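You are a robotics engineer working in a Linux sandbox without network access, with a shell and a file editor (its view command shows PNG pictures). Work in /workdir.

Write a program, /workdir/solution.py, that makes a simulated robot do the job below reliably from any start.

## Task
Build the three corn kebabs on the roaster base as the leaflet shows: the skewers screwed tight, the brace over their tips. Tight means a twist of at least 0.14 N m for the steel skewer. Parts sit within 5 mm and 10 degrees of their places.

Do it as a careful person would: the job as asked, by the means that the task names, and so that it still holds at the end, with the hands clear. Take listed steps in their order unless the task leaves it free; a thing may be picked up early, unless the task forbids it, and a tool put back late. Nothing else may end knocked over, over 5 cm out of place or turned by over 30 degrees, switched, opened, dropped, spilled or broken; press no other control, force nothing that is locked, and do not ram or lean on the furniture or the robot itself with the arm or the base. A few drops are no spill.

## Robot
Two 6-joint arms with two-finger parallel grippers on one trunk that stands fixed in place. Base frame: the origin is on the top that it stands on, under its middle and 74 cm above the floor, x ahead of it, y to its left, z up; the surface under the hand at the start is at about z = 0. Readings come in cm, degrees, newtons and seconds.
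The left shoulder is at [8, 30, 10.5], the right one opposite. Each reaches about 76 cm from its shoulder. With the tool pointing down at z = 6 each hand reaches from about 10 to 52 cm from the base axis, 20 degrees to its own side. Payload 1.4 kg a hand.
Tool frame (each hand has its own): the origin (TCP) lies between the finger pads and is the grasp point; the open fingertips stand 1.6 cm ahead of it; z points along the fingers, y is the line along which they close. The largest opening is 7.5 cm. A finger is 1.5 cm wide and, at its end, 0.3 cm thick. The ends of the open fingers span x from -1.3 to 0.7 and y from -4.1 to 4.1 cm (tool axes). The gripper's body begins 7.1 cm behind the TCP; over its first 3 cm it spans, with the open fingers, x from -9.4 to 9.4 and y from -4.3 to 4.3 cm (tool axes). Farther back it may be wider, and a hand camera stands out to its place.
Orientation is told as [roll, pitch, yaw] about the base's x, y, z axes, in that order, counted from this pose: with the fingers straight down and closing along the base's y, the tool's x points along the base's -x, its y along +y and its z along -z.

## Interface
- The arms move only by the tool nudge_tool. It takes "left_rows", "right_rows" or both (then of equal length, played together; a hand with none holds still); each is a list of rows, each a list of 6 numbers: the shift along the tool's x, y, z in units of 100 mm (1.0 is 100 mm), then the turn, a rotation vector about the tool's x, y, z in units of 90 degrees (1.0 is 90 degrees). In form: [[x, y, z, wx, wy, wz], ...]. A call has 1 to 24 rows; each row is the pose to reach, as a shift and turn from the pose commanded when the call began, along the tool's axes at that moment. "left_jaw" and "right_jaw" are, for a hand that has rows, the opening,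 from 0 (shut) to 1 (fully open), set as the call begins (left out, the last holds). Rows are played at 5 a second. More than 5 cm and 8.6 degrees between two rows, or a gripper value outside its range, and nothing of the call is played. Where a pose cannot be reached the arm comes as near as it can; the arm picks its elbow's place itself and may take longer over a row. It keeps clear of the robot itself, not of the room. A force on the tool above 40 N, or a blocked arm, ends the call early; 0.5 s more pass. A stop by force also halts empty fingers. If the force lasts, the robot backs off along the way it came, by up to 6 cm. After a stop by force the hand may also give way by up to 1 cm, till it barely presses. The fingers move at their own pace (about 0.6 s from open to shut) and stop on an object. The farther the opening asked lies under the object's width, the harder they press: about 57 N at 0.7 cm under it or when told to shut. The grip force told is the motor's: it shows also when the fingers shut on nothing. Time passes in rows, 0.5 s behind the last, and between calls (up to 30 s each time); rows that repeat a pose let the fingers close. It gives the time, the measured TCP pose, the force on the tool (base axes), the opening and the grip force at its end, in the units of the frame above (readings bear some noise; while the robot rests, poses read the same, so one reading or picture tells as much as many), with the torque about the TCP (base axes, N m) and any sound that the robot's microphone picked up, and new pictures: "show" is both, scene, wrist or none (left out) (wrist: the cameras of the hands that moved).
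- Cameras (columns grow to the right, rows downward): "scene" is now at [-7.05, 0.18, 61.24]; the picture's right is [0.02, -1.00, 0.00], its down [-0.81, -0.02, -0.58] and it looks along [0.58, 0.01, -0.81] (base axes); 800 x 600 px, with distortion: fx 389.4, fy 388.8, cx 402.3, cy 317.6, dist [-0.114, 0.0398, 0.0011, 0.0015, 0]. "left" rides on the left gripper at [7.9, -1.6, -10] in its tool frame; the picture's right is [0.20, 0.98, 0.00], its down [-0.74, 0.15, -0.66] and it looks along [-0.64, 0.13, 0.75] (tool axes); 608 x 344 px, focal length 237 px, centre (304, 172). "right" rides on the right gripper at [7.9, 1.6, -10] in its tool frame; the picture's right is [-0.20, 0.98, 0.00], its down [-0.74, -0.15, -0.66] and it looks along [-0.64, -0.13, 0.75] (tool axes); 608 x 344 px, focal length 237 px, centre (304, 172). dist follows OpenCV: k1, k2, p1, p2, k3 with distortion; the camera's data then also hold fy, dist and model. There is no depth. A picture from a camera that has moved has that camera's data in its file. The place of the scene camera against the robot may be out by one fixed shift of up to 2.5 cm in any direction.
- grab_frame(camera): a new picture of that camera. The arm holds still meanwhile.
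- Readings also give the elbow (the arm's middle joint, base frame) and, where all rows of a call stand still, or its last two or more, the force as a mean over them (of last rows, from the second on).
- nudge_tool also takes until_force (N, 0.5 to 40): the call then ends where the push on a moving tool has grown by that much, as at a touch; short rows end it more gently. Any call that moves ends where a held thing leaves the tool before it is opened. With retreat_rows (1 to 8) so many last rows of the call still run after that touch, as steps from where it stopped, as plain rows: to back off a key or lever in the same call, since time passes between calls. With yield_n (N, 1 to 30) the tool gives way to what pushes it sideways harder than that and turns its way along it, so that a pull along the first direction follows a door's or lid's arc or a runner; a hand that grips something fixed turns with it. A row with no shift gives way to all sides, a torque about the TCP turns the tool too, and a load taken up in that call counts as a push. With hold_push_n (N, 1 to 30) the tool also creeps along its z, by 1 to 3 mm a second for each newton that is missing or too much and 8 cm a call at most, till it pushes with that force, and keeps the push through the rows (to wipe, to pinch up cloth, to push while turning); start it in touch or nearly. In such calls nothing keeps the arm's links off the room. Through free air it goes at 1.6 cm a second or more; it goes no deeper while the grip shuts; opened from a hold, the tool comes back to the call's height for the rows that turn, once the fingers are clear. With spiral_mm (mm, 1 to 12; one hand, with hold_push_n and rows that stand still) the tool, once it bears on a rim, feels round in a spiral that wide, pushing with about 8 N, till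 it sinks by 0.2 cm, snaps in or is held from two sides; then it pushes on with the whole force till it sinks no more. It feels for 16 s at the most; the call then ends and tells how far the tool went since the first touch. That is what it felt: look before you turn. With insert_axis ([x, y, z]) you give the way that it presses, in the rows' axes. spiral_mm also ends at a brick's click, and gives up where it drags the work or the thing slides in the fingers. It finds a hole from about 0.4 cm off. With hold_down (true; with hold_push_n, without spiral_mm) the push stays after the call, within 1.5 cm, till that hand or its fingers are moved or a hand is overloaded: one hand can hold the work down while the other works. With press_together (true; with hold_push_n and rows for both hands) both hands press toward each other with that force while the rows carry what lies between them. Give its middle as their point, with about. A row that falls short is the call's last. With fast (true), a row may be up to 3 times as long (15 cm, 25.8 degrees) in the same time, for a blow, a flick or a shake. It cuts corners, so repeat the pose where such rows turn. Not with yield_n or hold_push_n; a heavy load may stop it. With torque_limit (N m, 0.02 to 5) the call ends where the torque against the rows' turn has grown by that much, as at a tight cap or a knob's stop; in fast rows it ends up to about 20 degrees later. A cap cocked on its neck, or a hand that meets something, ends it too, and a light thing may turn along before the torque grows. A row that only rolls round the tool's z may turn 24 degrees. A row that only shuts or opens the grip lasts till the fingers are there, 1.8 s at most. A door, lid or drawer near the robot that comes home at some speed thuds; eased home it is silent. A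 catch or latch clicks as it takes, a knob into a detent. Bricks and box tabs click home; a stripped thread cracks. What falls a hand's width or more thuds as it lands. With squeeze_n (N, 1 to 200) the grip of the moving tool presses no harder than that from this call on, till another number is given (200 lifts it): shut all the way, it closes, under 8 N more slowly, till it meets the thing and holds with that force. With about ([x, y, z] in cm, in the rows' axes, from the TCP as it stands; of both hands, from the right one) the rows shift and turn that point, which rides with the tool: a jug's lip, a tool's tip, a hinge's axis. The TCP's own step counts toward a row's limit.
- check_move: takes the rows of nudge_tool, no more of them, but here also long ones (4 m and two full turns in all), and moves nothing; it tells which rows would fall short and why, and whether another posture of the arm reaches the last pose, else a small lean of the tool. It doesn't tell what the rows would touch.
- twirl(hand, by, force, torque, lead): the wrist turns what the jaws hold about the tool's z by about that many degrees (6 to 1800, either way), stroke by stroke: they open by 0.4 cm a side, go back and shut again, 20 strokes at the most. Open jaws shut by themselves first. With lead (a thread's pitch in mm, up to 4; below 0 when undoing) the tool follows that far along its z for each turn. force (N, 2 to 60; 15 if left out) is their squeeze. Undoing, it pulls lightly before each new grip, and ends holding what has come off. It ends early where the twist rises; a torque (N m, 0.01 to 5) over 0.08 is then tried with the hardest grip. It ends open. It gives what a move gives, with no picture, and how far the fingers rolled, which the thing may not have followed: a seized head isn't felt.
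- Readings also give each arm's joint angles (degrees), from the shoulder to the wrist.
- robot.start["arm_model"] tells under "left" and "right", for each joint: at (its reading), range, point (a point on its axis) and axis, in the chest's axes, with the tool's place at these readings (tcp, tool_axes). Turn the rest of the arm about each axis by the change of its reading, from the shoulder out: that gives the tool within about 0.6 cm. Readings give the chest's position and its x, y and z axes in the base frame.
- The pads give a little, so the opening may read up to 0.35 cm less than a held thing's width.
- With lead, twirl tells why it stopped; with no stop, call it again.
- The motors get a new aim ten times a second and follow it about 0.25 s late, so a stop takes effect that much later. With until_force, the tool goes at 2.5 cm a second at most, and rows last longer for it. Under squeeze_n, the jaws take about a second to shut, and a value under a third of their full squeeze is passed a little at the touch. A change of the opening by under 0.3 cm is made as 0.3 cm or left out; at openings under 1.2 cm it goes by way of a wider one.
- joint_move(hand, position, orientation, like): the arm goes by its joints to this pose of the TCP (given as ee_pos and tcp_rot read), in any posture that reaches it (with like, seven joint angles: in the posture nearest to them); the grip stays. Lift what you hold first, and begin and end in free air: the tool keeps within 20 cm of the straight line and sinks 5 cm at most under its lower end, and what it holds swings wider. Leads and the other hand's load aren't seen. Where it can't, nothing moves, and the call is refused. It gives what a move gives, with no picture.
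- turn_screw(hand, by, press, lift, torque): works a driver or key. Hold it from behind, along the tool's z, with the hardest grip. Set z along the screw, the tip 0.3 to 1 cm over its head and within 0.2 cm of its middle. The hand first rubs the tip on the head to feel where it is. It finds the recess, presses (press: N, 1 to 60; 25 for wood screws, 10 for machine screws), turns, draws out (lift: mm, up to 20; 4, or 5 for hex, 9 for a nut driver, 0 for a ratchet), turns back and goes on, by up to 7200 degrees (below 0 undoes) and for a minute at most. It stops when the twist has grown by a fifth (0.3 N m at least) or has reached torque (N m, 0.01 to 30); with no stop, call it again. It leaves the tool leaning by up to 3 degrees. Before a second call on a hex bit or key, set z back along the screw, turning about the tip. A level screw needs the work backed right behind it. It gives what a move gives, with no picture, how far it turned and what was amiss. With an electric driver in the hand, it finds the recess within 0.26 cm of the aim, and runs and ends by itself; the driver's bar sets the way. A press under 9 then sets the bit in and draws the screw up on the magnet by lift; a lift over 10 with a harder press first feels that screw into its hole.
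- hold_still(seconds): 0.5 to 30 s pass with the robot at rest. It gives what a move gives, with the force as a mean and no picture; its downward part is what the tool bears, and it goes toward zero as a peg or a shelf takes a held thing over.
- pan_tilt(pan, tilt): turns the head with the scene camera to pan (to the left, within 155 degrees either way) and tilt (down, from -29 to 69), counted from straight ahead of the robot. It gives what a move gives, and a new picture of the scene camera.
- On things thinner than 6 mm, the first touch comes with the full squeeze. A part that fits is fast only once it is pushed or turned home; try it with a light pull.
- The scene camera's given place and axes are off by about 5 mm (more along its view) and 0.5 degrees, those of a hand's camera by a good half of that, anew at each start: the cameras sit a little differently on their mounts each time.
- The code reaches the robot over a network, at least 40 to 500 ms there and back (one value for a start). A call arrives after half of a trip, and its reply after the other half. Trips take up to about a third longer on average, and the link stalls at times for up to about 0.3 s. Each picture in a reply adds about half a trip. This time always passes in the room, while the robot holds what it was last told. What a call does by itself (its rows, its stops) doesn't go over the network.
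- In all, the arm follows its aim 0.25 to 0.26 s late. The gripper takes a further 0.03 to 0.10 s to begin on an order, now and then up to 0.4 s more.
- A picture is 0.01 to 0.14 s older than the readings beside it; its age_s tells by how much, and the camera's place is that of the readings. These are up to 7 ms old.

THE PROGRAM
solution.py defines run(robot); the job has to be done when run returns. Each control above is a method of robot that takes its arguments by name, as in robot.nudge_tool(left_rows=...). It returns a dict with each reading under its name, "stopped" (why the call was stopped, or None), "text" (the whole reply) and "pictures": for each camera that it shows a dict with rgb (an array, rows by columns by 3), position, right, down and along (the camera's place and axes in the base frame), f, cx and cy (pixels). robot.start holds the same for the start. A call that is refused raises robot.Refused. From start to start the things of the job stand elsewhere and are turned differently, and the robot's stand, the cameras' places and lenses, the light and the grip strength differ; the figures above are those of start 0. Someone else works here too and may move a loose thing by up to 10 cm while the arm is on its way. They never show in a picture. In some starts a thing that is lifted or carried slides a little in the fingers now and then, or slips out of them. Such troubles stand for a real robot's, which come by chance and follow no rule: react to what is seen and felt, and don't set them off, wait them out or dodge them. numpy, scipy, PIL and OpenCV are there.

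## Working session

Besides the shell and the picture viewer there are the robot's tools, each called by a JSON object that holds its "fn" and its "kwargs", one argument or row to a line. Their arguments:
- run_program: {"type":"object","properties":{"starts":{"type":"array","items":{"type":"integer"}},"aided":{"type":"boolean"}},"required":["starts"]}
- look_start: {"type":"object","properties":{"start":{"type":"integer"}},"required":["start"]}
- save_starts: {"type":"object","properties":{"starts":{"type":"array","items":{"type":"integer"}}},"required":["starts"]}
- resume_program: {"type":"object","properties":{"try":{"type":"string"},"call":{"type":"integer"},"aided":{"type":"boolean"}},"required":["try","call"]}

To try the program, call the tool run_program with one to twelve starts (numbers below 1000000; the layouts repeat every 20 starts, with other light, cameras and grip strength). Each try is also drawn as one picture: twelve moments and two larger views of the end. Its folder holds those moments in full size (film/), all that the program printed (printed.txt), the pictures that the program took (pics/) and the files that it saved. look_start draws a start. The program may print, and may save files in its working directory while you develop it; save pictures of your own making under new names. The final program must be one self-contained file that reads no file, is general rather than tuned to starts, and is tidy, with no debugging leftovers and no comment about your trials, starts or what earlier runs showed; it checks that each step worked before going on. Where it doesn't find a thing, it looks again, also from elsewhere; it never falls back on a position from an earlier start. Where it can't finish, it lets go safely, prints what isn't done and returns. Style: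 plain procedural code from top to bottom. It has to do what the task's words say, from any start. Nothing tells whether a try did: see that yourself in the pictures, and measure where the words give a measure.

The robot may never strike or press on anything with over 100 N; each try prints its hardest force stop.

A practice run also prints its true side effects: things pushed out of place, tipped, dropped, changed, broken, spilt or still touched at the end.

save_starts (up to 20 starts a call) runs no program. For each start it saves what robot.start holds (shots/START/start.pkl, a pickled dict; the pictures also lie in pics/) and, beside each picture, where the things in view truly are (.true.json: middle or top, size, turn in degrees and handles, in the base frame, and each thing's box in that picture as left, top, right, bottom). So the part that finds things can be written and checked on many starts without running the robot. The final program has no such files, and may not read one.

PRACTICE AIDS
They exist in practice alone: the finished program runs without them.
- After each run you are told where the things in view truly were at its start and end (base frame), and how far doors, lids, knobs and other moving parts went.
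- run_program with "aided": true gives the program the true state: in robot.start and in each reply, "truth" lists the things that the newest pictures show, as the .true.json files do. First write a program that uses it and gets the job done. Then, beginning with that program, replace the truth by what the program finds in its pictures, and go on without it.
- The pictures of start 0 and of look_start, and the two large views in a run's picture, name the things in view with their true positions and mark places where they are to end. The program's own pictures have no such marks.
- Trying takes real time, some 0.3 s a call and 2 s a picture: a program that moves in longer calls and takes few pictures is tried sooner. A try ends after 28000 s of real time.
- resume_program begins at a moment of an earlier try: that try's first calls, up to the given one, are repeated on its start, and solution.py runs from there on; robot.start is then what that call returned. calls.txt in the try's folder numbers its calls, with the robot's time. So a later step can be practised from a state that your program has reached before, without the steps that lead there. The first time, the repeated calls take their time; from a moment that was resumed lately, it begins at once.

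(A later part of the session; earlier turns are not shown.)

```bash
cd /workdir && cat src/d_move.py src/e_shapes.py src/f_find.py
```

```text
# ---------------------------------------------------------------- moving

JOINT_LAG = np.array([0.15, 0.33, 0.42, 0.33, 0.3, 0.3])  # how far friction keeps a joint behind its command


class Trouble(Exception):
    """A step did not work."""


def told_pose(hand):
    axes = Rotation.from_euler("xyz", S.reply[hand + "_tcp_rot"], degrees=True).as_matrix() @ TOOL_DOWN
    return np.array(S.reply[hand + "_ee_pos"]), axes


def joints(hand):
    return inverse(hand, *told_pose(hand))


def pose(hand):
    return true_pose(hand, joints(hand))


def opening(hand):
    return S.reply[hand + "_width"]


def force(hand):
    return np.array(S.reply[hand + "_ft_force"])


def torque(hand):
    return np.array(S.reply[hand + "_wrist_torque"])


def rows_for(hand, path):
    point, axes = forward(hand, S.command[hand])
    poses = [forward(hand, q) for q in path]
    return {hand + "_rows": [np.r_[axes.T @ (p - point) / 10, turn_of(axes.T @ a) / 90].tolist() for p, a in poses]}


def play(hand, path, jaw=None, **options):
    """One call through these joint angles. Tells why it did not get to their end, if it did not."""
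    if jaw is not None:
        options[hand + "_jaw"] = float(np.clip(jaw / FULL_OPEN, 0, 1))
    S.reply = S.robot.nudge_tool(**rows_for(hand, path), **options)
    short = "out of reach" in S.reply["text"] or norm(forward(hand, path[-1])[0] - told_pose(hand)[0]) > 3
    stopped = S.reply["stopped"] or ("it fell short" if short else None)
    S.command[hand] = path[-1]
    if stopped:
        S.command[hand] = S.goal[hand] = joints(hand)
    return stopped


def pace(hand, path, step):
    """A path of joint angles cut anew into rows of even length that ease in and out."""
    poses = [forward(hand, q) for q in path]
    lengths = [max(norm(b[0] - a[0]) / step, norm(turn_of(a[1].T @ b[1])) / min(8, 4 * step), 1e-6)
               for a, b in zip(poses, poses[1:])]
    done = np.r_[0, np.cumsum(lengths)]
    weights = np.r_[0.5, np.ones(max(int(np.ceil(done[-1] - 1.25)), 0)), 0.5, 0.25] if done[-1] > 0.3 else np.ones(1)
    stops = np.cumsum(weights) / weights.sum() * done[-1]
    return np.array([np.interp(stops, done, column) for column in np.array(path).T]).T


def follow(hand, path, step=3.5, jaw=None, **options):
    """Takes the hand along a path of joint angles that begins at its last goal, leading each joint by its lag."""
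    lead, before, rows = S.command[hand] - S.goal[hand], S.goal[hand], []
    for q in pace(hand, [before] + list(path), step):
        lead = lead + (np.sign(q - before) * JOINT_LAG - lead) * np.minimum(abs(q - before) / 0.4, 1)
        rows, before = rows + [q + lead], q
    S.goal[hand] = np.array(path[-1])
    for first in range(0, len(rows), 24):
        stopped = play(hand, rows[first:first + 24], jaw, **options)
        if stopped:
            return stopped
    return None


def line(hand, start, end):
    """The joint angles along a straight way between two poses."""
    swing = turn_of(start[1].T @ end[1])
    count = int(max(norm(end[0] - start[0]) / 1.5, norm(swing) / 5)) + 1
    return [joints_for(hand, start[0] + (end[0] - start[0]) * k / count, start[1] @ turn(swing * k / count))
            for k in range(1, count + 1)]


def goal(hand):
    return true_pose(hand, S.goal[hand])


def move(hand, point, axes=None, **options):
    """Takes the tool along a straight line to a pose."""
    start = goal(hand)
    path = line(hand, start, (np.array(point, float), start[1] if axes is None else axes))
    if min(joint_room(q) for q in path) < 0:
        raise Trouble(f"the {hand} hand does not reach {np.round(point)}")
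    return follow(hand, path, **options)


def settle(hand, within, ahead=np.zeros(3)):
    """Works against the joints' friction until the point ahead of the TCP is at its goal; height counts less."""
    for _ in range(6):
        (point, axes), (wanted, wanted_axes) = pose(hand), goal(hand)
        if norm((point + axes @ ahead - wanted - wanted_axes @ ahead) * [1, 1, 0.4]) < within:
            return
        error, lag = S.goal[hand] - joints(hand), S.command[hand] - joints(hand)
        lead = np.sign(error) * np.clip(lag * np.sign(error), 0.6 * JOINT_LAG, 1.2)
        play(hand, [S.goal[hand] + np.where(abs(error) < 0.4 * JOINT_LAG, lag, lead)])


def anchor(hand):
    """Rows count from the commanded pose, which no reading tells; this sets it."""
    point, axes = forward(hand, S.goal[hand])
    angles = Rotation.from_matrix(axes @ TOOL_DOWN.T).as_euler("xyz", degrees=True)
    S.reply = S.robot.joint_move(hand=hand, position=point.tolist(), orientation=angles.tolist(),
                                 like=list(S.reply[hand + "_joint angles"]))
    S.command[hand] = S.goal[hand]


def grip(hand, width, squeeze=200, rows=4):
    play(hand, [S.command[hand]] * rows, width, squeeze_n=squeeze)
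    return opening(hand)


def look(name):
    picture = S.robot.grab_frame(camera=name)["pictures"][name]
    return make_view(name, picture, {hand: (joints(hand), opening(hand)) for hand in HANDS})


def begin(robot):
    S.robot, S.reply = robot, robot.start
    S.fault = {"left": USUAL_FAULT.copy(), "right": USUAL_FAULT.copy(), "scene": np.zeros(6)}
    S.command = {hand: joints(hand) for hand in HANDS}
    S.goal = dict(S.command)
    S.held = {hand: None for hand in HANDS}
    S.loose, S.boards, S.fixed = [], [], NOTHING
    S.base, S.stacks = None, [[], [], []]  # the kinds of the parts that are on each stud, from the bottom up
    S.failed, S.chance = [], np.random.default_rng(0)

# ---------------------------------------------------------------- the parts' shapes
# A part's place is six numbers: the middle of its underside, its lean toward x and y, and its yaw.

BOARD = 1.2
BASE_RADIUS, RIM_TOP, STUD_CIRCLE, BOSS_TOP, STUD_TOP = 9.95, 1.8, 5.2, 1.27, 2.25
SKEWER, NUT_RADIUS, NUT_HEIGHT, ROD = 13.5, 1.29, 1.95, 0.2
PLATE, KNOB_RADIUS, KNOB_LOW, KNOB_TOP = 0.35, 1.2, 2.3, 4.0
ROUNDS = {"corn": (2.3, 2.2), "zucchini": (1.92, 1.8), "sausage": (1.53, 2.0)}  # radius and height
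HOLE = 0.32
LAYERS = ("corn", "zucchini", "sausage", "corn")
HEIGHTS = {"skewer": NUT_HEIGHT, "brace": 0, **{kind: height for kind, (_, height) in ROUNDS.items()}}


def axes_of(x):
    return turn([-x[4], x[3], 0]) @ about(2, x[5])


def axis_of(x):
    angle = np.hypot(x[3], x[4]) / 180
    return np.array([*np.radians(x[3:5]) * np.sinc(angle), np.cos(np.pi * angle)])


def place_of(point, axes):
    x = np.r_[point, unit(axes[:2, 2]) * np.degrees(np.arccos(np.clip(axes[2, 2], -1, 1))), 0]
    return np.r_[x[:5], bearing(axes_of(x).T @ axes[:, 0])]


def arc(radius, first=-180, last=165, count=24):
    return radius * np.array([heading(angle) for angle in np.linspace(first, last, count)])


def cylinder(foot, axis, radius, height, eye, bevel=0.0):
    return [rim(foot + axis * height, axis, radius - bevel, eye, "far"), rim(foot, axis, radius - bevel, eye, "near"),
            *flanks(foot, axis, radius, 0.2, height - 0.2, eye, 4)]


def rod_shape(x, view, low=NUT_HEIGHT + 1.2):
    axis = axis_of(x)
    across, taper = unit(np.cross(axis, view.eye - x[:3])), np.linspace(0.15, 0.9, 4)[:, None]
    tip = [x[:3] + axis * (SKEWER - 0.8 + 0.8 * taper) + side * across * (ROD - 0.15 * taper) for side in (1, -1)]
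    return flanks(x[:3], axis, ROD, low, SKEWER - 1, view.eye, 16) + tip


def skewer_shape(x, view):
    top = rim(x[:3] + (NUT_HEIGHT - 0.09) * axis_of(x), axis_of(x), NUT_RADIUS, view.eye, "near")
    return cylinder(x[:3], axis_of(x), NUT_RADIUS + 0.01, NUT_HEIGHT, view.eye, 0.03) + [top] + rod_shape(x, view)


def studs(x):
    return np.array([x[:3] + STUD_CIRCLE * heading(x[5] + 120 * k) for k in range(3)])


def stack_top(stack):
    return BOSS_TOP + sum(HEIGHTS[kind] for kind in stack)


def seat(kind, k, below):
    """The place of a part on stud k over the given ones. The brace counts as being on any one stud."""
    foot = S.base[:3] if kind == "brace" else studs(S.base)[k]
    return np.r_[foot + stack_top(below) * UP, S.base[3:]]


def built():
    return [SimpleNamespace(kind=kind, x=seat(kind, k, stack[:level]))
            for k, stack in enumerate(S.stacks) for level, kind in enumerate(stack)]


def base_shape(x, view):
    top, eye = x[:3] + RIM_TOP * UP, view.eye
    curves = [rim(top, UP, BASE_RADIUS, eye, "far", 40), rim(top, UP, 9.5, eye, "all", 30)]
    for foot, stack in zip(studs(x), S.stacks):
        if not stack:
            curves += [rim(foot + BOSS_TOP * UP, UP, 1.4, eye, "all", 12), rim(foot + 0.5 * UP, UP, 1.4, eye, "near", 10),
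                       rim(foot + STUD_TOP * UP, UP, 0.3, eye, "far", 6), *flanks(foot, UP, 0.3, 1.5, 2.1, eye, 3)]
        else:
            curves += rod_shape(np.r_[foot + BOSS_TOP * UP, 0, 0, 0], view, stack_top(stack) + 0.5)
    return curves


def round_shape(kind):
    radius, height = ROUNDS[kind]

    def shape(x, view):
        foot, axis = x[:3], axis_of(x)
        if (view.eye - foot) @ axis < height / 2:
            foot, axis = foot + height * axis, -axis
        face = foot + height * axis
        curves = cylinder(foot, axis, radius, height, view.eye, 0.15 if kind == "corn" else 0)
        curves.append(rim(face, axis, HOLE, view.eye, "all", 10))
        return curves if kind == "corn" else curves + [rim(face, axis, radius - 0.04, view.eye, "near")]
    return shape


BRACE_ARM = [arc(1.05, -135, 135, 12) + [STUD_CIRCLE, 0, 0], arc(0.4, -180, 150, 12) + [STUD_CIRCLE, 0, 0],
             np.linspace([1.9, 0.6, 0], [4.1, 0.6, 0], 6), np.linspace([1.9, -0.6, 0], [4.1, -0.6, 0], 6)]
BRACE_PLATE = [curve @ about(2, 120 * k) + PLATE * UP for k in range(3) for curve in BRACE_ARM]


def brace_shape(x, view):
    axes = axes_of(x)
    knob = flanks(x[:3], axes[:, 2], KNOB_RADIUS, KNOB_LOW + 0.2, KNOB_TOP - 0.5, view.eye)
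    return [x[:3] + curve @ axes.T for curve in BRACE_PLATE] + knob


SHAPES = {"skewer": skewer_shape, "brace": brace_shape, **{kind: round_shape(kind) for kind in ROUNDS}}

# ---------------------------------------------------------------- finding the parts

def on_table(points):
    return (points[..., 0] > 5) & (points[..., 0] < 65) & (abs(points[..., 1]) < 72)


def dark_dots(view):
    """The pixels of dark dots as big as a round's hole, with bright all round them."""
    if not hasattr(view, "dots"):
        bright = view.image.max(2).astype(np.float32)
        soft = cv2.GaussianBlur(bright, (0, 0), 1.0 if view.name == "scene" else 1.6)
        low = (soft == cv2.erode(soft, np.ones((5, 5)))) & (bright < 0.7 * cv2.dilate(bright, np.ones((13, 13))) - 5)
        pixels = np.argwhere(low & (view.free > 0))[:, ::-1].astype(float)
        places = at_height(view, pixels, 2.5)
        pixels, places = pixels[on_table(places)], places[on_table(places)]
        star = np.multiply.outer(np.linspace(0.35, 0.9, 6), [heading(a)[:2] for a in range(0, 360, 30)])
        scale = view.f / ((places - view.eye) @ view.axes[:, 2])
        view.dots = pixels
        if len(pixels):
            around = sample(bright, pixels[:, None, None] + scale[:, None, None, None] * star).max(1).min(1)
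            view.dots = pixels[sample(bright, pixels) < 0.68 * around - 5]
    return view.dots


def hole_places(views):
    """Where dark dots of the pictures meet at the height of a round, best first."""
    heights = np.arange(0.3, 4.4, 0.1)
    views = [view for view in views if len(dark_dots(view))]
    if not views:
        return np.zeros((0, 3))
    points = np.vstack([np.stack([at_height(view, view.dots, z) for z in heights], 1) for view in views])
    votes = -0.05 * abs(heights - 2.7)
    for view in views:
        gaps = KDTree(view.dots).query(project(view, points), distance_upper_bound=8)[0]
        votes = votes + np.exp(-0.5 * (gaps / 1.3) ** 2) * (0.5 if view.name == "scene" else 1)
    return peaks(points[np.arange(len(points)), votes.argmax(1)], votes.max(1), 1.2, 1.6, 50)


def peaks(points, scores, apart, least, most):
    """The best points, each some way from the better ones."""
    found = []
    while len(found) < most and scores.max() > least:
        found.append(points[scores.argmax()])
        scores = np.where(np.linalg.norm(points - found[-1], axis=1) < apart, -np.inf, scores)
    return found


def best_turn(views, pivot, curves, turns):
    """With which of the turns about a pivot these curves best lie along edges, and how well."""
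    points, tangents = np.vstack(curves), np.vstack([np.gradient(curve, axis=0) for curve in curves])
    points, tangents = pivot + points @ turns.transpose(0, 2, 1), tangents @ turns.transpose(0, 2, 1)
    scores = lie_along(views, points, tangents, 1.3)
    return turns[scores.argmax()], scores.max()


def has_colour(kind, rgb):
    """Whether these colours are those of the side of such a round."""
    red, green = np.moveaxis(np.log((rgb[..., :2] + 5) / (rgb[..., 1:] + 5)), -1, 0)
    glare = rgb[..., 1] > 235
    if kind == "corn":
        return (red > 0.05 - 0.1 * glare) & (red < 0.36) & (green > 0.5 + 0.5 * red - 0.25 * glare)
    return (red < 0.06) & (green > 0.35) & ~glare if kind == "zucchini" else red > 0.38


def colour_places(views, kind):
    """Where most pictures show the colour of such a round."""
    points = lattice((30, 0.6), (72, 0.6), 0) + [35, 0, 1.7]
    votes, seen = np.zeros(len(points)), np.zeros(len(points))
    for view in views:
        coloured = cv2.blur(has_colour(kind, view.image + np.float32(0)).astype(np.float32), (7, 7))
        visible = shows(view, points)
        votes, seen = votes + visible * sample(coloured, project(view, points)), seen + visible
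    return peaks(points, votes / (seen + 1), 3, 0.3, 12)


def coloured(kind, views, curves):
    """The share of a curve in each picture that has the colour of such a round."""
    hits = np.concatenate([has_colour(kind, sample(view.image, project(view, curve)))[shows(view, curve)]
                           for view, curve in zip(views, curves)])
    return hits.sum() / (len(hits) + 1)


def likeness(views, kind, x, share):
    """Above 1 if a shape that was fitted with this share of edges truly is such a part."""
    if kind not in ROUNDS:
        return share / 0.5
    (radius, height), axis = ROUNDS[kind], axis_of(x)
    centre = x[:3] + axis * height / 2
    side = coloured(kind, views, [rim(centre, axis, radius, view.eye, "near")[3:-3] for view in views])
    around = coloured(kind, views, [rim(centre, unit(view.eye - centre), radius + 1.3, view.eye) for view in views])
    S.col = side - around  #dev
    return min(share / 0.55, (side - around) / 0.3)


def part_at(views, kind, x):
    """Fits a part to the pictures, beginning at the place x."""
    spread = [0.3] * 3 + {"skewer": [2, 2, 0], "brace": [5, 5, 5]}.get(kind, [8, 8, 0])
    x, share = fit(views, SHAPES[kind], x, spread, (3, 2, 1.5, 1.5))
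    part = SimpleNamespace(kind=kind, x=x, share=share, likeness=likeness(views, kind, x, share))
    part.col = getattr(S, "col", 0)  #dev
    return part


def middle(part):
    return part.x[:3] + axis_of(part.x) * (ROUNDS[part.kind][1] / 2 if part.kind in ROUNDS else 1)


def underside(part):
    radius, height = ROUNDS.get(part.kind, (0, 0))
    axis = axis_of(part.x)
    return part.x[2] + min(0, height * axis[2]) - radius * norm(axis[:2])


def level(part):
    """A round that leans by less than a board's edge would make it lean lies flat."""
    if part.kind in ROUNDS and norm(part.x[3:5]) < 11:
        part.x = np.r_[middle(part) - ROUNDS[part.kind][1] / 2 * UP, 0, 0, 0]
    return part


def add_best(parts, guesses):
    """Adds the best of the guesses, if it is good, rests on the table or a board, and nothing else lies there."""
    guesses = [guess for guess in guesses if guess.likeness > 1 and -0.6 < underside(guess) < BOARD + 0.5]
    if guesses:
        best = max(guesses, key=lambda guess: guess.share)
        if all(norm(middle(best) - middle(part)) > 2.5 for part in parts):
            parts.append(level(best))


def find_rounds(views, holes, parts):
    """Most rounds show their hole; those that do not are found by their colour."""
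    turns = np.array([axes_of(x) for x in lattice(0, 0, 0, (40, 8), (40, 8), 0)])
    for hole in holes:
        near, guesses = nearest_views(views, hole, 6), []
        for kind, (radius, height) in ROUNDS.items():
            axes, score = best_turn(near, hole, [arc(min(radius, 2.15))], turns)
            if score > 0.2:
                guesses.append(part_at(near, kind, place_of(hole - height * axes[:, 2], axes)))
        add_best(parts, guesses)
    offsets = lattice((1.5, 0.25), (1.5, 0.25), (0.75, 0.25), 0, 0, 0)
    leans = np.c_[np.zeros((23, 3)), np.vstack([np.zeros(3), arc(28, 0, 324, 10), arc(90, 0, 165, 12)])]
    for kind, (radius, height) in ROUNDS.items():
        for point in colour_places(views, kind) if count(parts, kind) < 3 * LAYERS.count(kind) else []:
            if all(norm(point - middle(part)) > 3.2 for part in parts):
                near = nearest_views(views, point, 6)
                tries = [search(near, SHAPES[kind], x + np.r_[point - axis_of(x) * height / 2, 0, 0, 0], offsets)
                         for x in leans]
                add_best(parts, [part_at(near, kind, max(tries, key=lambda found: found[1])[0])])


def find_brace(views, holes, parts):
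    """Any hole that is not a round's may be one of the brace's three."""
    turns = np.array([axes_of(x) for x in lattice(0, 0, 0, (16, 8), (16, 8), (178, 4))])
    curves, guesses = [curve - [STUD_CIRCLE, 0, PLATE] for curve in BRACE_PLATE], []
    for hole in [hole for hole in holes if all(norm(hole - middle(part)) > 2 for part in parts)][:16]:
        axes, score = best_turn(nearest_views(views, hole, 6), hole, curves, turns)
        if score > 0.12:
            x = place_of(hole - axes @ [STUD_CIRCLE, 0, PLATE], axes)
            guesses.append(part_at(nearest_views(views, x[:3]), "brace", x))
    add_best(parts, guesses)


def find_skewers(views, parts):
    """Skewers that stand show as upright lines in all pictures."""
    feet = lattice((30, 0.3), (66, 0.3), 0) + [35, 0, 0]
    votes, seen = np.zeros(len(feet)), np.zeros(len(feet))
    for view in views:
        visible = shows(view, feet + 5 * UP)
        if visible.any():
            votes[visible] += lie_along([view], feet[visible, None] + np.outer([4.5, 7, 9.5, 12], UP), UP, 2)
        seen += visible
    for foot in peaks(feet, votes / (seen + 3), 2, 0.12, 10):
        near = nearest_views(views, foot + 4 * UP)
        x, _ = search(near, rod_shape, np.r_[foot, 0, 0, 0], lattice((0.5, 0.1), (0.5, 0.1), 0, 0, 0, 0))
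        add_best(parts, [part_at(near, "skewer", np.r_[x[:2], height, 0, 0, 0]) for height in (0, BOARD)])


def count(parts, kind):
    return sum(part.kind == kind for part in parts)


def find_parts(views):
    parts, holes = [], hole_places(views)
    find_skewers(views, parts)
    find_rounds(views, holes, parts)
    find_brace(views, holes, parts)
    return parts


def find_base(views):
    """The big dark dish, or None."""
    middles, ring = lattice((22, 0.8), (36, 0.8), 0) + [36, 0, RIM_TOP], arc(9.7)
    scores = lie_along(views, middles[:, None] + ring, np.cross(UP, ring), 2.5)
    guesses = []
    for point in peaks(middles, scores, 4, 0, 3):
        near = nearest_views(views, point, 10)
        x, _ = search(near, lambda x, view: base_shape(x, view)[:2], np.r_[point[:2], np.zeros(4)],
                      lattice((0.8, 0.1), (0.8, 0.1), 0, 0, 0, 0))
        marks = [foot + (np.linspace((stack_top(stack) + 1) * UP, 14.5 * UP, 24) if stack else arc(1.4) + BOSS_TOP * UP)
                 for foot, stack in zip(studs(np.zeros(6)), S.stacks)]
        yaws = np.arange(-60, 60, 1.5) + (0 if S.base is None else S.base[5])
        axes, _ = best_turn(near, x[:3], marks, np.array([about(2, yaw) for yaw in yaws]))
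        guesses.append(fit(near, base_shape, place_of(x[:3], axes), [0.3, 0.3, 0.1, 0, 0, 3]))
    x, share = max(guesses, key=lambda guess: guess[1], default=(None, 0))
    S.share = [g[1] for g in guesses]  #dev
    return x if share > 0.3 else None


def find_leaflet(views):
    """Balls that fill the leaflet, which is the steep plane on which most of the spots above the table lie."""
    spots, chance = S.spots[S.spots[:, 2] > 2], np.random.default_rng(0)
    corners = spots[chance.integers(len(spots), size=(500, 3))]
    normals = unit(np.cross(corners[:, 1] - corners[:, 0], corners[:, 2] - corners[:, 0]))
    on_plane = abs(np.einsum("nij,nj->ni", spots - corners[:, :1], normals)) < 0.3
    spots = spots[on_plane[(on_plane.sum(1) * (abs(abs(normals[:, 2]) - 0.4) < 0.35)).argmax()]]
    normal = np.linalg.svd(spots - spots.mean(0), full_matrices=False)[2][2]
    normal *= np.sign(normal[2])
    across = unit(np.cross(UP, normal))
    slope, spread = np.cross(normal, across), (spots - spots.mean(0)) @ across
    foot = spots.mean(0) - slope * spots[:, 2].mean() / slope[2] + across * (spread.min() + spread.max()) / 2

    def sides(x, view):
        return [foot + (x[0] + side) * across + np.linspace(2 * slope, 28 * slope, 20) for side in (21, -21)]

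    x, share = search(views, sides, [0], lattice((5, 0.1)), 1.5)
    S.leaf = x, share, foot + x * across + 15.3 * slope  #dev
    grid = lattice((20, 2), (16, 2), 0) + [x[0], 16, -1.4]
    return balls(foot + grid @ [across, slope, normal], 2.0)


def find_board(views, side):
    """The middle, yaw and half sides of the cutting board on this side of the base."""
    sizes = np.array([13.0, 12.0])
    corners = np.array([[1, 1], [-1, 1], [-1, -1], [1, -1], [1, 1]])

    def shape(x, view=None):
        points = np.c_[corners * x[3:5], np.zeros(5)] @ about(2, x[2]).T + [x[0], x[1], BOARD]
        return [np.linspace(a, b, 18)[1:-1] for a, b in zip(points, points[1:])]

    middles = lattice((12, 1), (12, 1), 0) + S.base[:3] + [0, 27 * side, 0]
    near, scores = nearest_views(views, middles.mean(0), 10), []
    for yaw in range(-20, 21, 4):
        curves = shape(np.r_[0, 0, yaw, sizes])
        tangents = np.vstack([np.gradient(curve, axis=0) for curve in curves])
        scores.append(lie_along(near, middles[:, None] + np.vstack(curves), tangents, 4))
    yaw, best = np.unravel_index(np.argmax(scores), np.shape(scores))
    x, _ = search(near, shape, np.r_[middles[best, :2], 4 * yaw - 20, sizes], lattice(*[(1, 0.5)] * 2, (3, 1), *[(1, 0.5)] * 2), 2.5)
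    x, share = fit(near, shape, x, [0.5, 0.5, 2, 0.3, 0.3], (6, 4, 3, 2))
    S.share = share  #dev
    return x


def map_table(views):
    """Finds all that stands on the table."""
    S.base, S.loose = find_base(views), find_parts(views)
    if S.base is None:
        raise Trouble("the roaster base is not found")
    S.boards = [find_board(views, side) for side in (1, -1)]
    known = np.vstack([find_leaflet([view for view in views if view.name == "scene"])] + [balls(part.x[:3], 0.7) for part in S.loose if part.kind == "skewer"])
    spots = S.spots[S.spots[:, 2] > 1.7]
    explained = np.vstack([known, base_balls()] + [balls_of(part) for part in S.loose])
    spots = spots[(cdist(spots, explained[:, :3]) - explained[:, 3]).min(1) > 2]
    S.fixed = np.vstack([known, balls(spots[(cdist(spots, spots) < 4).sum(1) > 3], 1.8)])
```

```bash
cd /workdir && cat src/g_room.py src/h_survey.py src/i_plan.py
```

```text
# ---------------------------------------------------------------- keeping clear of things

def balls(points, radius):
    """Obstacles are balls: rows of a middle and a radius."""
    points = np.reshape(points, (-1, 3))
    return np.c_[points, np.full(len(points), radius)]


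NOTHING = np.zeros((0, 4))
PART_BALLS = {
    "skewer": np.vstack([balls(0.95 * UP, 1.4), balls(np.linspace(2.4 * UP, 13.3 * UP, 22), 0.25)]),
    "brace": np.vstack([balls(np.vstack(BRACE_PLATE)[::3] - 0.15 * UP, 0.2), balls(UP, 0.9), balls(3.1 * UP, 1.3)]),
    **{kind: np.vstack([balls(arc(radius - 0.5, 0, 330, 12) + z * UP, 0.5) for z in (0.5, height - 0.5)]
                       + [balls(height / 2 * UP, height / 2)]) for kind, (radius, height) in ROUNDS.items()}}
ROBOT_BALLS = np.vstack([balls(np.linspace([6, y, 2], [6, y, 12], 4), 4.5) for y in (30, -30)]
                        + [balls(np.linspace([-1, 0, 2], [-6, 0, 60], 16), 5)])
BODY_CORNERS = np.vstack([part.points for part in BODY_PARTS])
FINGER_EDGES = np.vstack([np.linspace(part.points[:4], part.points[4:8], 6).reshape(-1, 3) for part in FINGER_PARTS])
JOINT_LEVERS = np.array([0.7, 0.7, 0.55, 0.4, 0.3, 0.2])  # cm for a degree


def balls_of(part):
    own = PART_BALLS[part.kind]
    return np.c_[part.x[:3] + own[:, :3] @ axes_of(part.x).T, own[:, 3]]


def base_balls():
    if S.base is None:
        return NOTHING
    return np.vstack([balls(arc(9.5, 0, 354, 60) + S.base[:3] + 1.2 * UP, 0.65), balls(studs(S.base) + 0.5 * UP, 1.4)])


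def obstacles(hand, *without):
    """All that this hand could hit while the other one rests, but for the given parts."""
    other = HANDS[1 - HANDS.index(hand)]
    knots, (point, axes) = linkage(other, stance(other, *REST))[0], true_pose(other, stance(other, *REST))
    arm = [balls(np.linspace(knots[:-1], knots[1:], 5), 6), balls(point + (BODY_CORNERS * mirror(other)) @ axes.T, 3)]
    parts = [balls_of(part) for part in S.loose + built() if not any(part is thing for thing in without)]
    return np.vstack([ROBOT_BALLS, S.fixed, base_balls()] + arm + parts)


def above_ground(points):
    """How far points are from the table and the boards."""
    gaps = points[:, 2]
    for x in S.boards:
        outside = abs((points - [x[0], x[1], 0]) @ about(2, x[2]))[:, :2] - x[3:5]
        gaps = np.minimum(gaps, np.maximum(outside.max(1), points[:, 2] - BOARD))
    return gaps


def hull_gap(hull, points, radii):
    return ((points @ hull.equations[:, :3].T + hull.equations[:, 3]).max(1) - radii).min()


def clearance(hand, q, width, room, load=NOTHING):
    """How much more than the least safe gap the arm and its load (balls in tool axes) keep from everything."""
    if joint_room(q) < 0.5:
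        return -np.inf
    knots, (point, axes) = linkage(hand, q)[0], true_pose(hand, q)
    limbs = balls(np.vstack([np.linspace(knots[1], knots[2], 5), knots[3]]), 4.5)
    cargo = np.c_[point + load[:, :3] @ axes.T, load[:, 3]]
    spheres = np.vstack([limbs, cargo])
    gaps = [(cdist(spheres[:, :3], room[:, :3]) - spheres[:, 3:] - room[:, 3]).min(),
            (above_ground(spheres[:, :3]) - spheres[:, 3]).min()]
    near = np.vstack([room[cdist(room[:, :3], [point - 7 * axes[:, 2]])[:, 0] < 20],
                      balls(np.linspace(knots[0], knots[1], 5), 3.5)])
    local = (near[:, :3] - point) @ axes * mirror(hand)
    folded = np.c_[local[:, 0], abs(local[:, 1]) - width / 2, local[:, 2]]
    gaps += [hull_gap(part, local, near[:, 3]) - 0.5 for part in BODY_PARTS]
    gaps += [hull_gap(part, folded, near[:, 3]) - 0.2 for part in FINGER_PARTS]
    fingers = np.vstack([(FINGER_EDGES + [0, width / 2, 0]) * [1, side, 1] for side in (1, -1)])
    gaps += [above_ground(point + fingers @ axes.T).min() - 0.15,
             above_ground(point + (BODY_CORNERS * mirror(hand)) @ axes.T).min() - 0.5]
    return min(gaps)


def allowed(hand, path):
    """Whether the robot lets the arm take these postures; it is asked about those that come near its body."""
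    corners = [point + (BODY_CORNERS * mirror(hand)) @ axes.T for point, axes in (forward(hand, q) for q in path)]
    near = [q for q, points in zip(path, corners) if (cdist(points, ROBOT_BALLS[:, :3]) - ROBOT_BALLS[:, 3]).min() < 8.5]
    if not near:
        return True
    lead_in = np.linspace(S.command[hand], near[0], 4)[1:-1]
    answer = S.robot.check_move(**rows_for(hand, [*lead_in, *near[::-(len(near) // 20 + 1)][::-1]]))["text"]
    return all(int(row) <= len(lead_in) for row in re.findall(r"\d+", answer.split("(")[0]))


def between(start, end):
    count = int(norm((end - start) * JOINT_LEVERS) / 1.5) + 2
    return np.linspace(start, end, count + 1)[1:]


def distance(start, end):
    return norm((end - start) * JOINT_LEVERS)


def sprout(hand, tree, target):
    """A chain of the tree made longer by a random posture: close by, or high above the way to the target."""
    if S.chance.random() < 0.6:
        chain = tree[S.chance.integers(len(tree))]
        point, axes = true_pose(hand, chain[-1])
        return chain + [joints_for(hand, point + S.chance.normal(2 * UP, 3), turn(S.chance.normal(0, 10, 3)) @ axes)]
    first, last = forward(hand, tree[0][0])[0], forward(hand, target)[0]
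    point = first + (last - first) * S.chance.uniform(-0.1, 0.7) + S.chance.normal(0, 4, 3)
    point[2] = S.chance.uniform(10, 28)
    q = joints_for(hand, point, tool_axes(bearing(point - shoulder(hand)) + S.chance.uniform(-50, 50), S.chance.uniform(0, 50)))
    return min(tree, key=lambda chain: distance(chain[-1], q)) + [q]


def route(hand, start, end, width, load):
    """A short chain of postures with free ways between them; the margin may shrink only at its ends."""
    room = obstacles(hand)
    ends = [(q, clearance(hand, q, width, room, load)) for q in (start, end)]

    def free(q):
        margin = min(1.5, *(gap - 0.15 + 0.1 * distance(q, posture) for posture, gap in ends))
        return clearance(hand, q, width, room, load) > margin

    def passable(first, last):
        path = between(first, last)
        return free(last) and all(map(free, S.chance.permutation(path))) and allowed(hand, path[:-1])

    if passable(start, end):
        return [end]
    trees, found = ([[start]], [[end]]), []
    for k in range(1500):
        own, other = trees[k % 2], trees[1 - k % 2]
        chain = sprout(hand, own, other[0][0])
        if passable(*chain[-2:]):
            own.append(chain)
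            partner = min(other, key=lambda rest: distance(rest[-1], chain[-1]))
            if passable(chain[-1], partner[-1]):
                found.append(partner + chain[::-1] if k % 2 else chain + partner[::-1])
        if len(found) > 2 or found and k > 100:
            break
    if not found:
        raise Trouble(f"the {hand} hand finds no free way")
    chain = min(found, key=lambda chain: sum(map(distance, chain, chain[1:])))
    for _ in range(2):
        rest, chain = [q for a, b in zip(chain, chain[1:]) for q in ((a + b) / 2, b)], chain[:1]
        while rest:
            k = next(k for k in reversed(range(len(rest))) if k == 0 or passable(chain[-1], rest[k]))
            chain, rest = chain + [rest[k]], rest[k + 1:]
        chain.reverse()
    return chain[1:]


def load_of(part):
    """The balls of a held part in tool axes, also as they would be if it slid down in the fingers."""
    if part is None:
        return NOTHING
    own = np.vstack([PART_BALLS[part.kind], PART_BALLS[part.kind][::2] - [0, 0, 1.2, 0]])
    return np.c_[(own[:, :3] - part.grasp[0]) @ part.grasp[1], own[:, 3]]


def travel(hand, end, width=None):
    """Takes the hand, with what it holds, round all obstacles to a posture."""
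    if distance(end, stance(hand, *REST)) > 1:
        rest(HANDS[1 - HANDS.index(hand)])
    for q in route(hand, S.goal[hand], end, max(opening(hand), width or 0), load_of(S.held[hand])):
        stopped = follow(hand, between(S.goal[hand], q), step=4 if S.held[hand] is None else 3, jaw=width)
        if stopped:
            raise Trouble(f"the {hand} hand was stopped on its way: {stopped}")


def rest(hand):
    if distance(S.goal[hand], stance(hand, *REST)) > 1:
        travel(hand, stance(hand, *REST))
        anchor(hand)

# ---------------------------------------------------------------- looking over the table

# Where a hand looks from: bearing (inward) and distance from its foot, height, yaw (inward) and pitch.
REST = (-10, 24, 20, 0, 20)
SURVEY = [(-35, 24, 16, 0, 0), (-35, 34, 20, 10, 22), (-20, 26, 17, -70, 10), (-15, 16, 12.5, 0, -15),
          (0, 23, 16.5, 0, 0), (0, 33, 20, 0, 20), (15, 37, 20.5, -40, 30), (10, 25, 17, 80, 15),
          (25, 42, 20.5, 20, 35), (30, 30, 26, -20, 30), (42, 40, 20, -25, 32), (47, 33, 18.5, 30, 18),
          (35, 25, 16, -60, 0), (50, 17, 12.5, 10, -12)]


def stance(hand, swing, distance, height, yaw, pitch):
    swing, yaw = -SIDE[hand] * swing, -SIDE[hand] * yaw
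    point = shoulder(hand) * [1, 1, 0] + distance * heading(swing) + height * UP
    return joints_for(hand, point, tool_axes(swing + yaw, pitch))


def rising(hand, point, axes, height):
    """A path straight up; the fingers swing outward as far as the wrist needs it."""
    path, outward = [], bearing(point - shoulder(hand))
    for z in np.linspace(point[2], height, int(abs(height - point[2])) + 2)[1:]:
        for _ in range(40):
            q = joints_for(hand, np.r_[point[:2], z], axes)
            if joint_room(q) > 2:
                break
            axes = turn(2 * heading(outward - 90)) @ axes
        path.append(q)
    return path


def survey():
    """Pictures from many postures of both arms, and from the head with the arms here and there."""
    for hand in HANDS:
        follow(hand, rising(hand, *goal(hand), 20), step=2.5)
        follow(hand, [stance(hand, *REST)])
        anchor(hand)
    views = [look("scene")]
    for hand in HANDS:
        for number, place in enumerate(SURVEY + [REST]):
            follow(hand, [stance(hand, *place)], step=4.5)
            views.append(look(hand))
            if number in (1, 12):
                views.append(look("scene"))
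    return views


def survey_again():
    """Pictures from those postures that are clear of what now stands on the table."""
    views = [look("scene")]
    for hand in HANDS:
        room = obstacles(hand)
        for q in [stance(hand, *place) for place in SURVEY]:
            if clearance(hand, q, FULL_OPEN, room) > 2:
                travel(hand, q, FULL_OPEN)
                views.append(look(hand))
        rest(hand)
    return views

# ---------------------------------------------------------------- planning grasps
# A grasp is the tool's pose in the axes of the part. A site is where a part is to go on.

PAD = np.array([-0.15, 0, 0.8])  # the point of the finger pads through which a part's axis runs
WIDTHS = {"skewer": 2 * ROD, "brace": 2 * KNOB_RADIUS, **{kind: 2 * radius + 0.1 for kind, (radius, _) in ROUNDS.items()}}
PLAY = 1.6  # how much wider than a part the fingers open round it
HOVER = 1.3  # how far above its site a part is lined up


def grasp_at(height, pitch, spin=0.0):
    axes = tool_axes(spin, pitch)
    return height * UP - axes @ PAD, axes


def grasp_height(kind, pitch):
    """Rounds are held as low as the fingertips allow, skewers as low as leaves room for the tip."""
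    cosine, sine = np.cos(np.radians(pitch)), abs(np.sin(np.radians(pitch)))
    if kind in ROUNDS:
        return 0.8 * cosine + 1.05 * sine + 0.25
    return 3.3 if kind == "brace" else float(np.clip(4.3 + 0.2 * (44 - abs(pitch)), 4.3, 8))


def posture(hand, point, axes, grasp):
    """The joint angles at which a part in this grasp has this pose."""
    return joints_for(hand, point + axes @ grasp[0], axes @ grasp[1])


def ease(q):
    """How comfortable a posture is."""
    return min(joint_room(q), 15) / 30 - abs(q[5]) / 200 - abs(q[4]) / 200


def way_in(hand, q, width, room):
    """A posture a little way off, from which the open hand has a straight way to this one."""
    point, axes = true_pose(hand, q)
    back = unit(axes[:, 0] * [1, 1, 0])
    for up, aside in ((4.5, 0), (4, 3), (4, -3), (8.5, 0), (1.5, 5), (3, -7), (1.5, -7), (6, -5), (6, 5)):
        path = line(hand, (point, axes), (point + up * UP + aside * back, axes))
        if (joint_room(path[-1]) > 2 and min(clearance(hand, path[-1], w, room) for w in (0, width)) > 0.7
                and all(clearance(hand, q, width, room) > 0 for q in path)):
            return path[-1]
    return None


def picks(hand, part, pitch):
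    """Yields ways to take hold of a part with the fingers at this pitch to its axis, best first."""
    room, others, options = obstacles(hand), obstacles(hand, part), []
    places = [part.x]
    if part.kind in ROUNDS and axis_of(part.x)[2] < 0.5:
        places.append(place_of(part.x[:3] + axis_of(part.x) * ROUNDS[part.kind][1], axes_of(part.x) @ about(0, 180)))
    for x, spin in product(places, range(0, 360, 10)):
        for higher, play in ((0, PLAY), (0, 1.0), (0.35, 1.0)):
            grasp = grasp_at(grasp_height(part.kind, pitch) + higher, pitch, spin)
            q, width = posture(hand, x[:3], axes_of(x), grasp), WIDTHS[part.kind] + play
            if joint_room(q) > 3 and all(distance(q, bad) > 5 for bad in S.failed) and clearance(hand, q, width, room) > 0:
                lifted = posture(hand, x[:3] + UP, axes_of(x), grasp)
                score = min(clearance(hand, lifted, width, others), 1) + ease(q) + play / 2 - higher
                options.append(SimpleNamespace(hand=hand, part=part, x=x, grasp=grasp, q=q, width=width, score=score))
                break
    for option in sorted(options, key=lambda option: -option.score):
        if clearance(hand, posture(hand, option.x[:3] + 2.5 * UP, axes_of(option.x), option.grasp), 0, others) > 0:
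            option.entry = way_in(hand, option.q, option.width, room)
            if option.entry is not None and allowed(hand, [option.entry, option.q, option.q + JOINT_LAG]):
                yield option


def plan_mount(hand, kind, grasp, site, first=False):
    """The part's axes with which it best goes down onto a site, and how low it gets; or None."""
    room, width, best = obstacles(hand), WIDTHS[kind] + 1.2, None
    heights = np.linspace(site.top[2] + HOVER, site.seat, int(2 * (site.top[2] + HOVER - site.seat)) + 2)
    for yaw in site.yaws:
        path, gaps = [posture(hand, np.r_[site.top[:2], heights[0]], about(2, yaw), grasp)], []
        while joint_room(path[-1]) > 3 and len(gaps) < len(heights):
            gaps.append(clearance(hand, path[-1], width, room))
            if gaps[-1] < 0:
                gaps.pop()
                break
            path.append(posture(hand, np.r_[site.top[:2], heights[min(len(gaps), len(heights) - 1)]], about(2, yaw), grasp))
        if gaps and heights[len(gaps) - 1] <= site.seat + site.slide + 0.01:
            low = heights[len(gaps) - 1]
            score = ease(path[0]) + min(gaps[0], 2) / 2 + min(np.median(gaps), 1) - 0.4 * low
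            if best is None or score > best.score:
                best = SimpleNamespace(axes=about(2, yaw), low=low, score=score)
            if first:
                break
    return best


def nearer_first(point):
    return sorted(HANDS, key=lambda hand: norm(point - shoulder(hand)))


def plan_direct(part, site):
    """A pick with which the part can go straight onto the site, or None."""
    pitches = (44, 40, 48, 35, 30, 25, 20) if part.kind == "skewer" else (30, 35, 25, 40, 44, 20, 50, 57, 65)
    if axis_of(part.x)[2] < 0.5:
        pitches = (65, 58, 72)
    for pitch, hand in product(pitches, nearer_first(part.x[:3])):
        for pick in picks(hand, part, pitch):
            if plan_mount(hand, part.kind, pick.grasp, site, True):
                return pick
            if part.kind != "brace":
                break
    return None


def free_spots(part):
    """Level places with room all round, those in front of the base first."""
    points = lattice((14, 2), (44, 2), 0) + [28, 0, 0]
    room = np.vstack([obstacles(hand, part) for hand in HANDS])
    room = room[room[:, 2] - room[:, 3] < 4]
    reach = abs(PART_BALLS[part.kind][:, :2]).max() + 1.5
    for point in sorted(points, key=lambda point: norm(point - S.base[:3] + [16, 0, 0])):
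        on_board = above_ground(point + np.vstack([arc(reach), np.zeros(3)]) + 0.5 * UP) < 0
        if (on_board.all() or not on_board.any()) and (cdist([point[:2]], room[:, :2]) - room[:, 3]).min() > reach + 1.5:
            yield point + BOARD * on_board[0] * UP


def plan_put(hand, part, grasp, spot):
    """Yields places at the spot where a part in this grasp can be let go, upright or on its side."""
    room, spin = obstacles(hand, part), bearing(grasp[1][:, 1]) - 90
    outward = bearing(spot - shoulder(hand))
    for lying, swing in product((0, 90) if part.kind in ROUNDS else (0,), (0, -30, 30, -60, 60, -90, 90, 180)):
        axes = about(2, outward + swing) @ about(1, lying) @ about(2, -spin)
        x = place_of(spot + UP * (ROUNDS[part.kind][0] if lying else 0), axes)
        path = [posture(hand, x[:3] + z * UP, axes, grasp) for z in (0.1, 2, 4)]
        if all(joint_room(q) > 3 and clearance(hand, q, WIDTHS[part.kind] + 1.2, room) > 0 for q in path):
            if allowed(hand, path):
                yield x


def plan_relay(part, site):
    """A pick, and a place to set the part down from where it can go straight onto the site; or None."""
    pitches = (20, 0, 35, -20, 10, -10, -30) if axis_of(part.x)[2] > 0.5 else (60, 75, 90)
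    options = [pick for pitch, hand in product(pitches, nearer_first(part.x[:3])) for pick in islice(picks(hand, part, pitch), 1)]
    for spot in islice(free_spots(part), 0, 90, 3) if options else ():
        for pick in options[:4]:
            for x in islice(plan_put(pick.hand, part, pick.grasp, spot), 0, 5 if part.kind == "brace" or axis_of(part.x)[2] < 0.5 else 1):
                was, part.x = part.x, x
                onward = plan_direct(part, site)
                part.x = was
                if onward:
                    return pick, x
    return None


def plan_strokes(foot, height, pitches, width, least):
    """The hand, grasp and range of yaws with the longest clockwise stroke about a skewer; or None."""
    options = []
    for hand, pitch in product(HANDS, pitches):
        room, grasp = obstacles(hand), grasp_at(height, pitch)
        yaws = np.arange(175, -180, -5) + bearing(foot - shoulder(hand))
        path = [posture(hand, foot, about(2, yaw), grasp) for yaw in yaws]
        free = [joint_room(q) > 3 and clearance(hand, q, width + PLAY, room) > 0.15 for q in path]
        edges = np.flatnonzero(np.diff(np.r_[0, free, 0])).reshape(-1, 2)
        for first, end in edges[edges[:, 1] - edges[:, 0] > least / 5]:
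            options.append(SimpleNamespace(hand=hand, width=width, yaws=yaws[first:end], path=path[first:end]))
    for option in sorted(options, key=lambda option: -len(option.yaws)):
        for option.door in np.argsort(abs(np.arange(len(option.yaws)) - len(option.yaws) / 2)):
            option.entry = way_in(option.hand, option.path[option.door], width + PLAY, obstacles(option.hand))
            if option.entry is not None:
                return option
    return None


def site_for(kind, k):
    """Where a part goes on at stud k: the top, the seat's height and how far the part may slide to it by itself."""
    x, yaws = seat(kind, k, S.stacks[k]), range(0, 360, 10)
    top = np.r_[x[:2], S.base[2] + (STUD_TOP if kind == "skewer" else BOSS_TOP + SKEWER)]
    if kind == "skewer":
        return SimpleNamespace(top=top, seat=x[2], slide=0, yaws=yaws)
    if kind == "brace":
        return SimpleNamespace(top=top, seat=x[2] + 0.1, slide=0.7, yaws=x[5] + 120 * np.arange(3))
    return SimpleNamespace(top=top, seat=x[2] + 0.3, slide=4.2, yaws=yaws)
```

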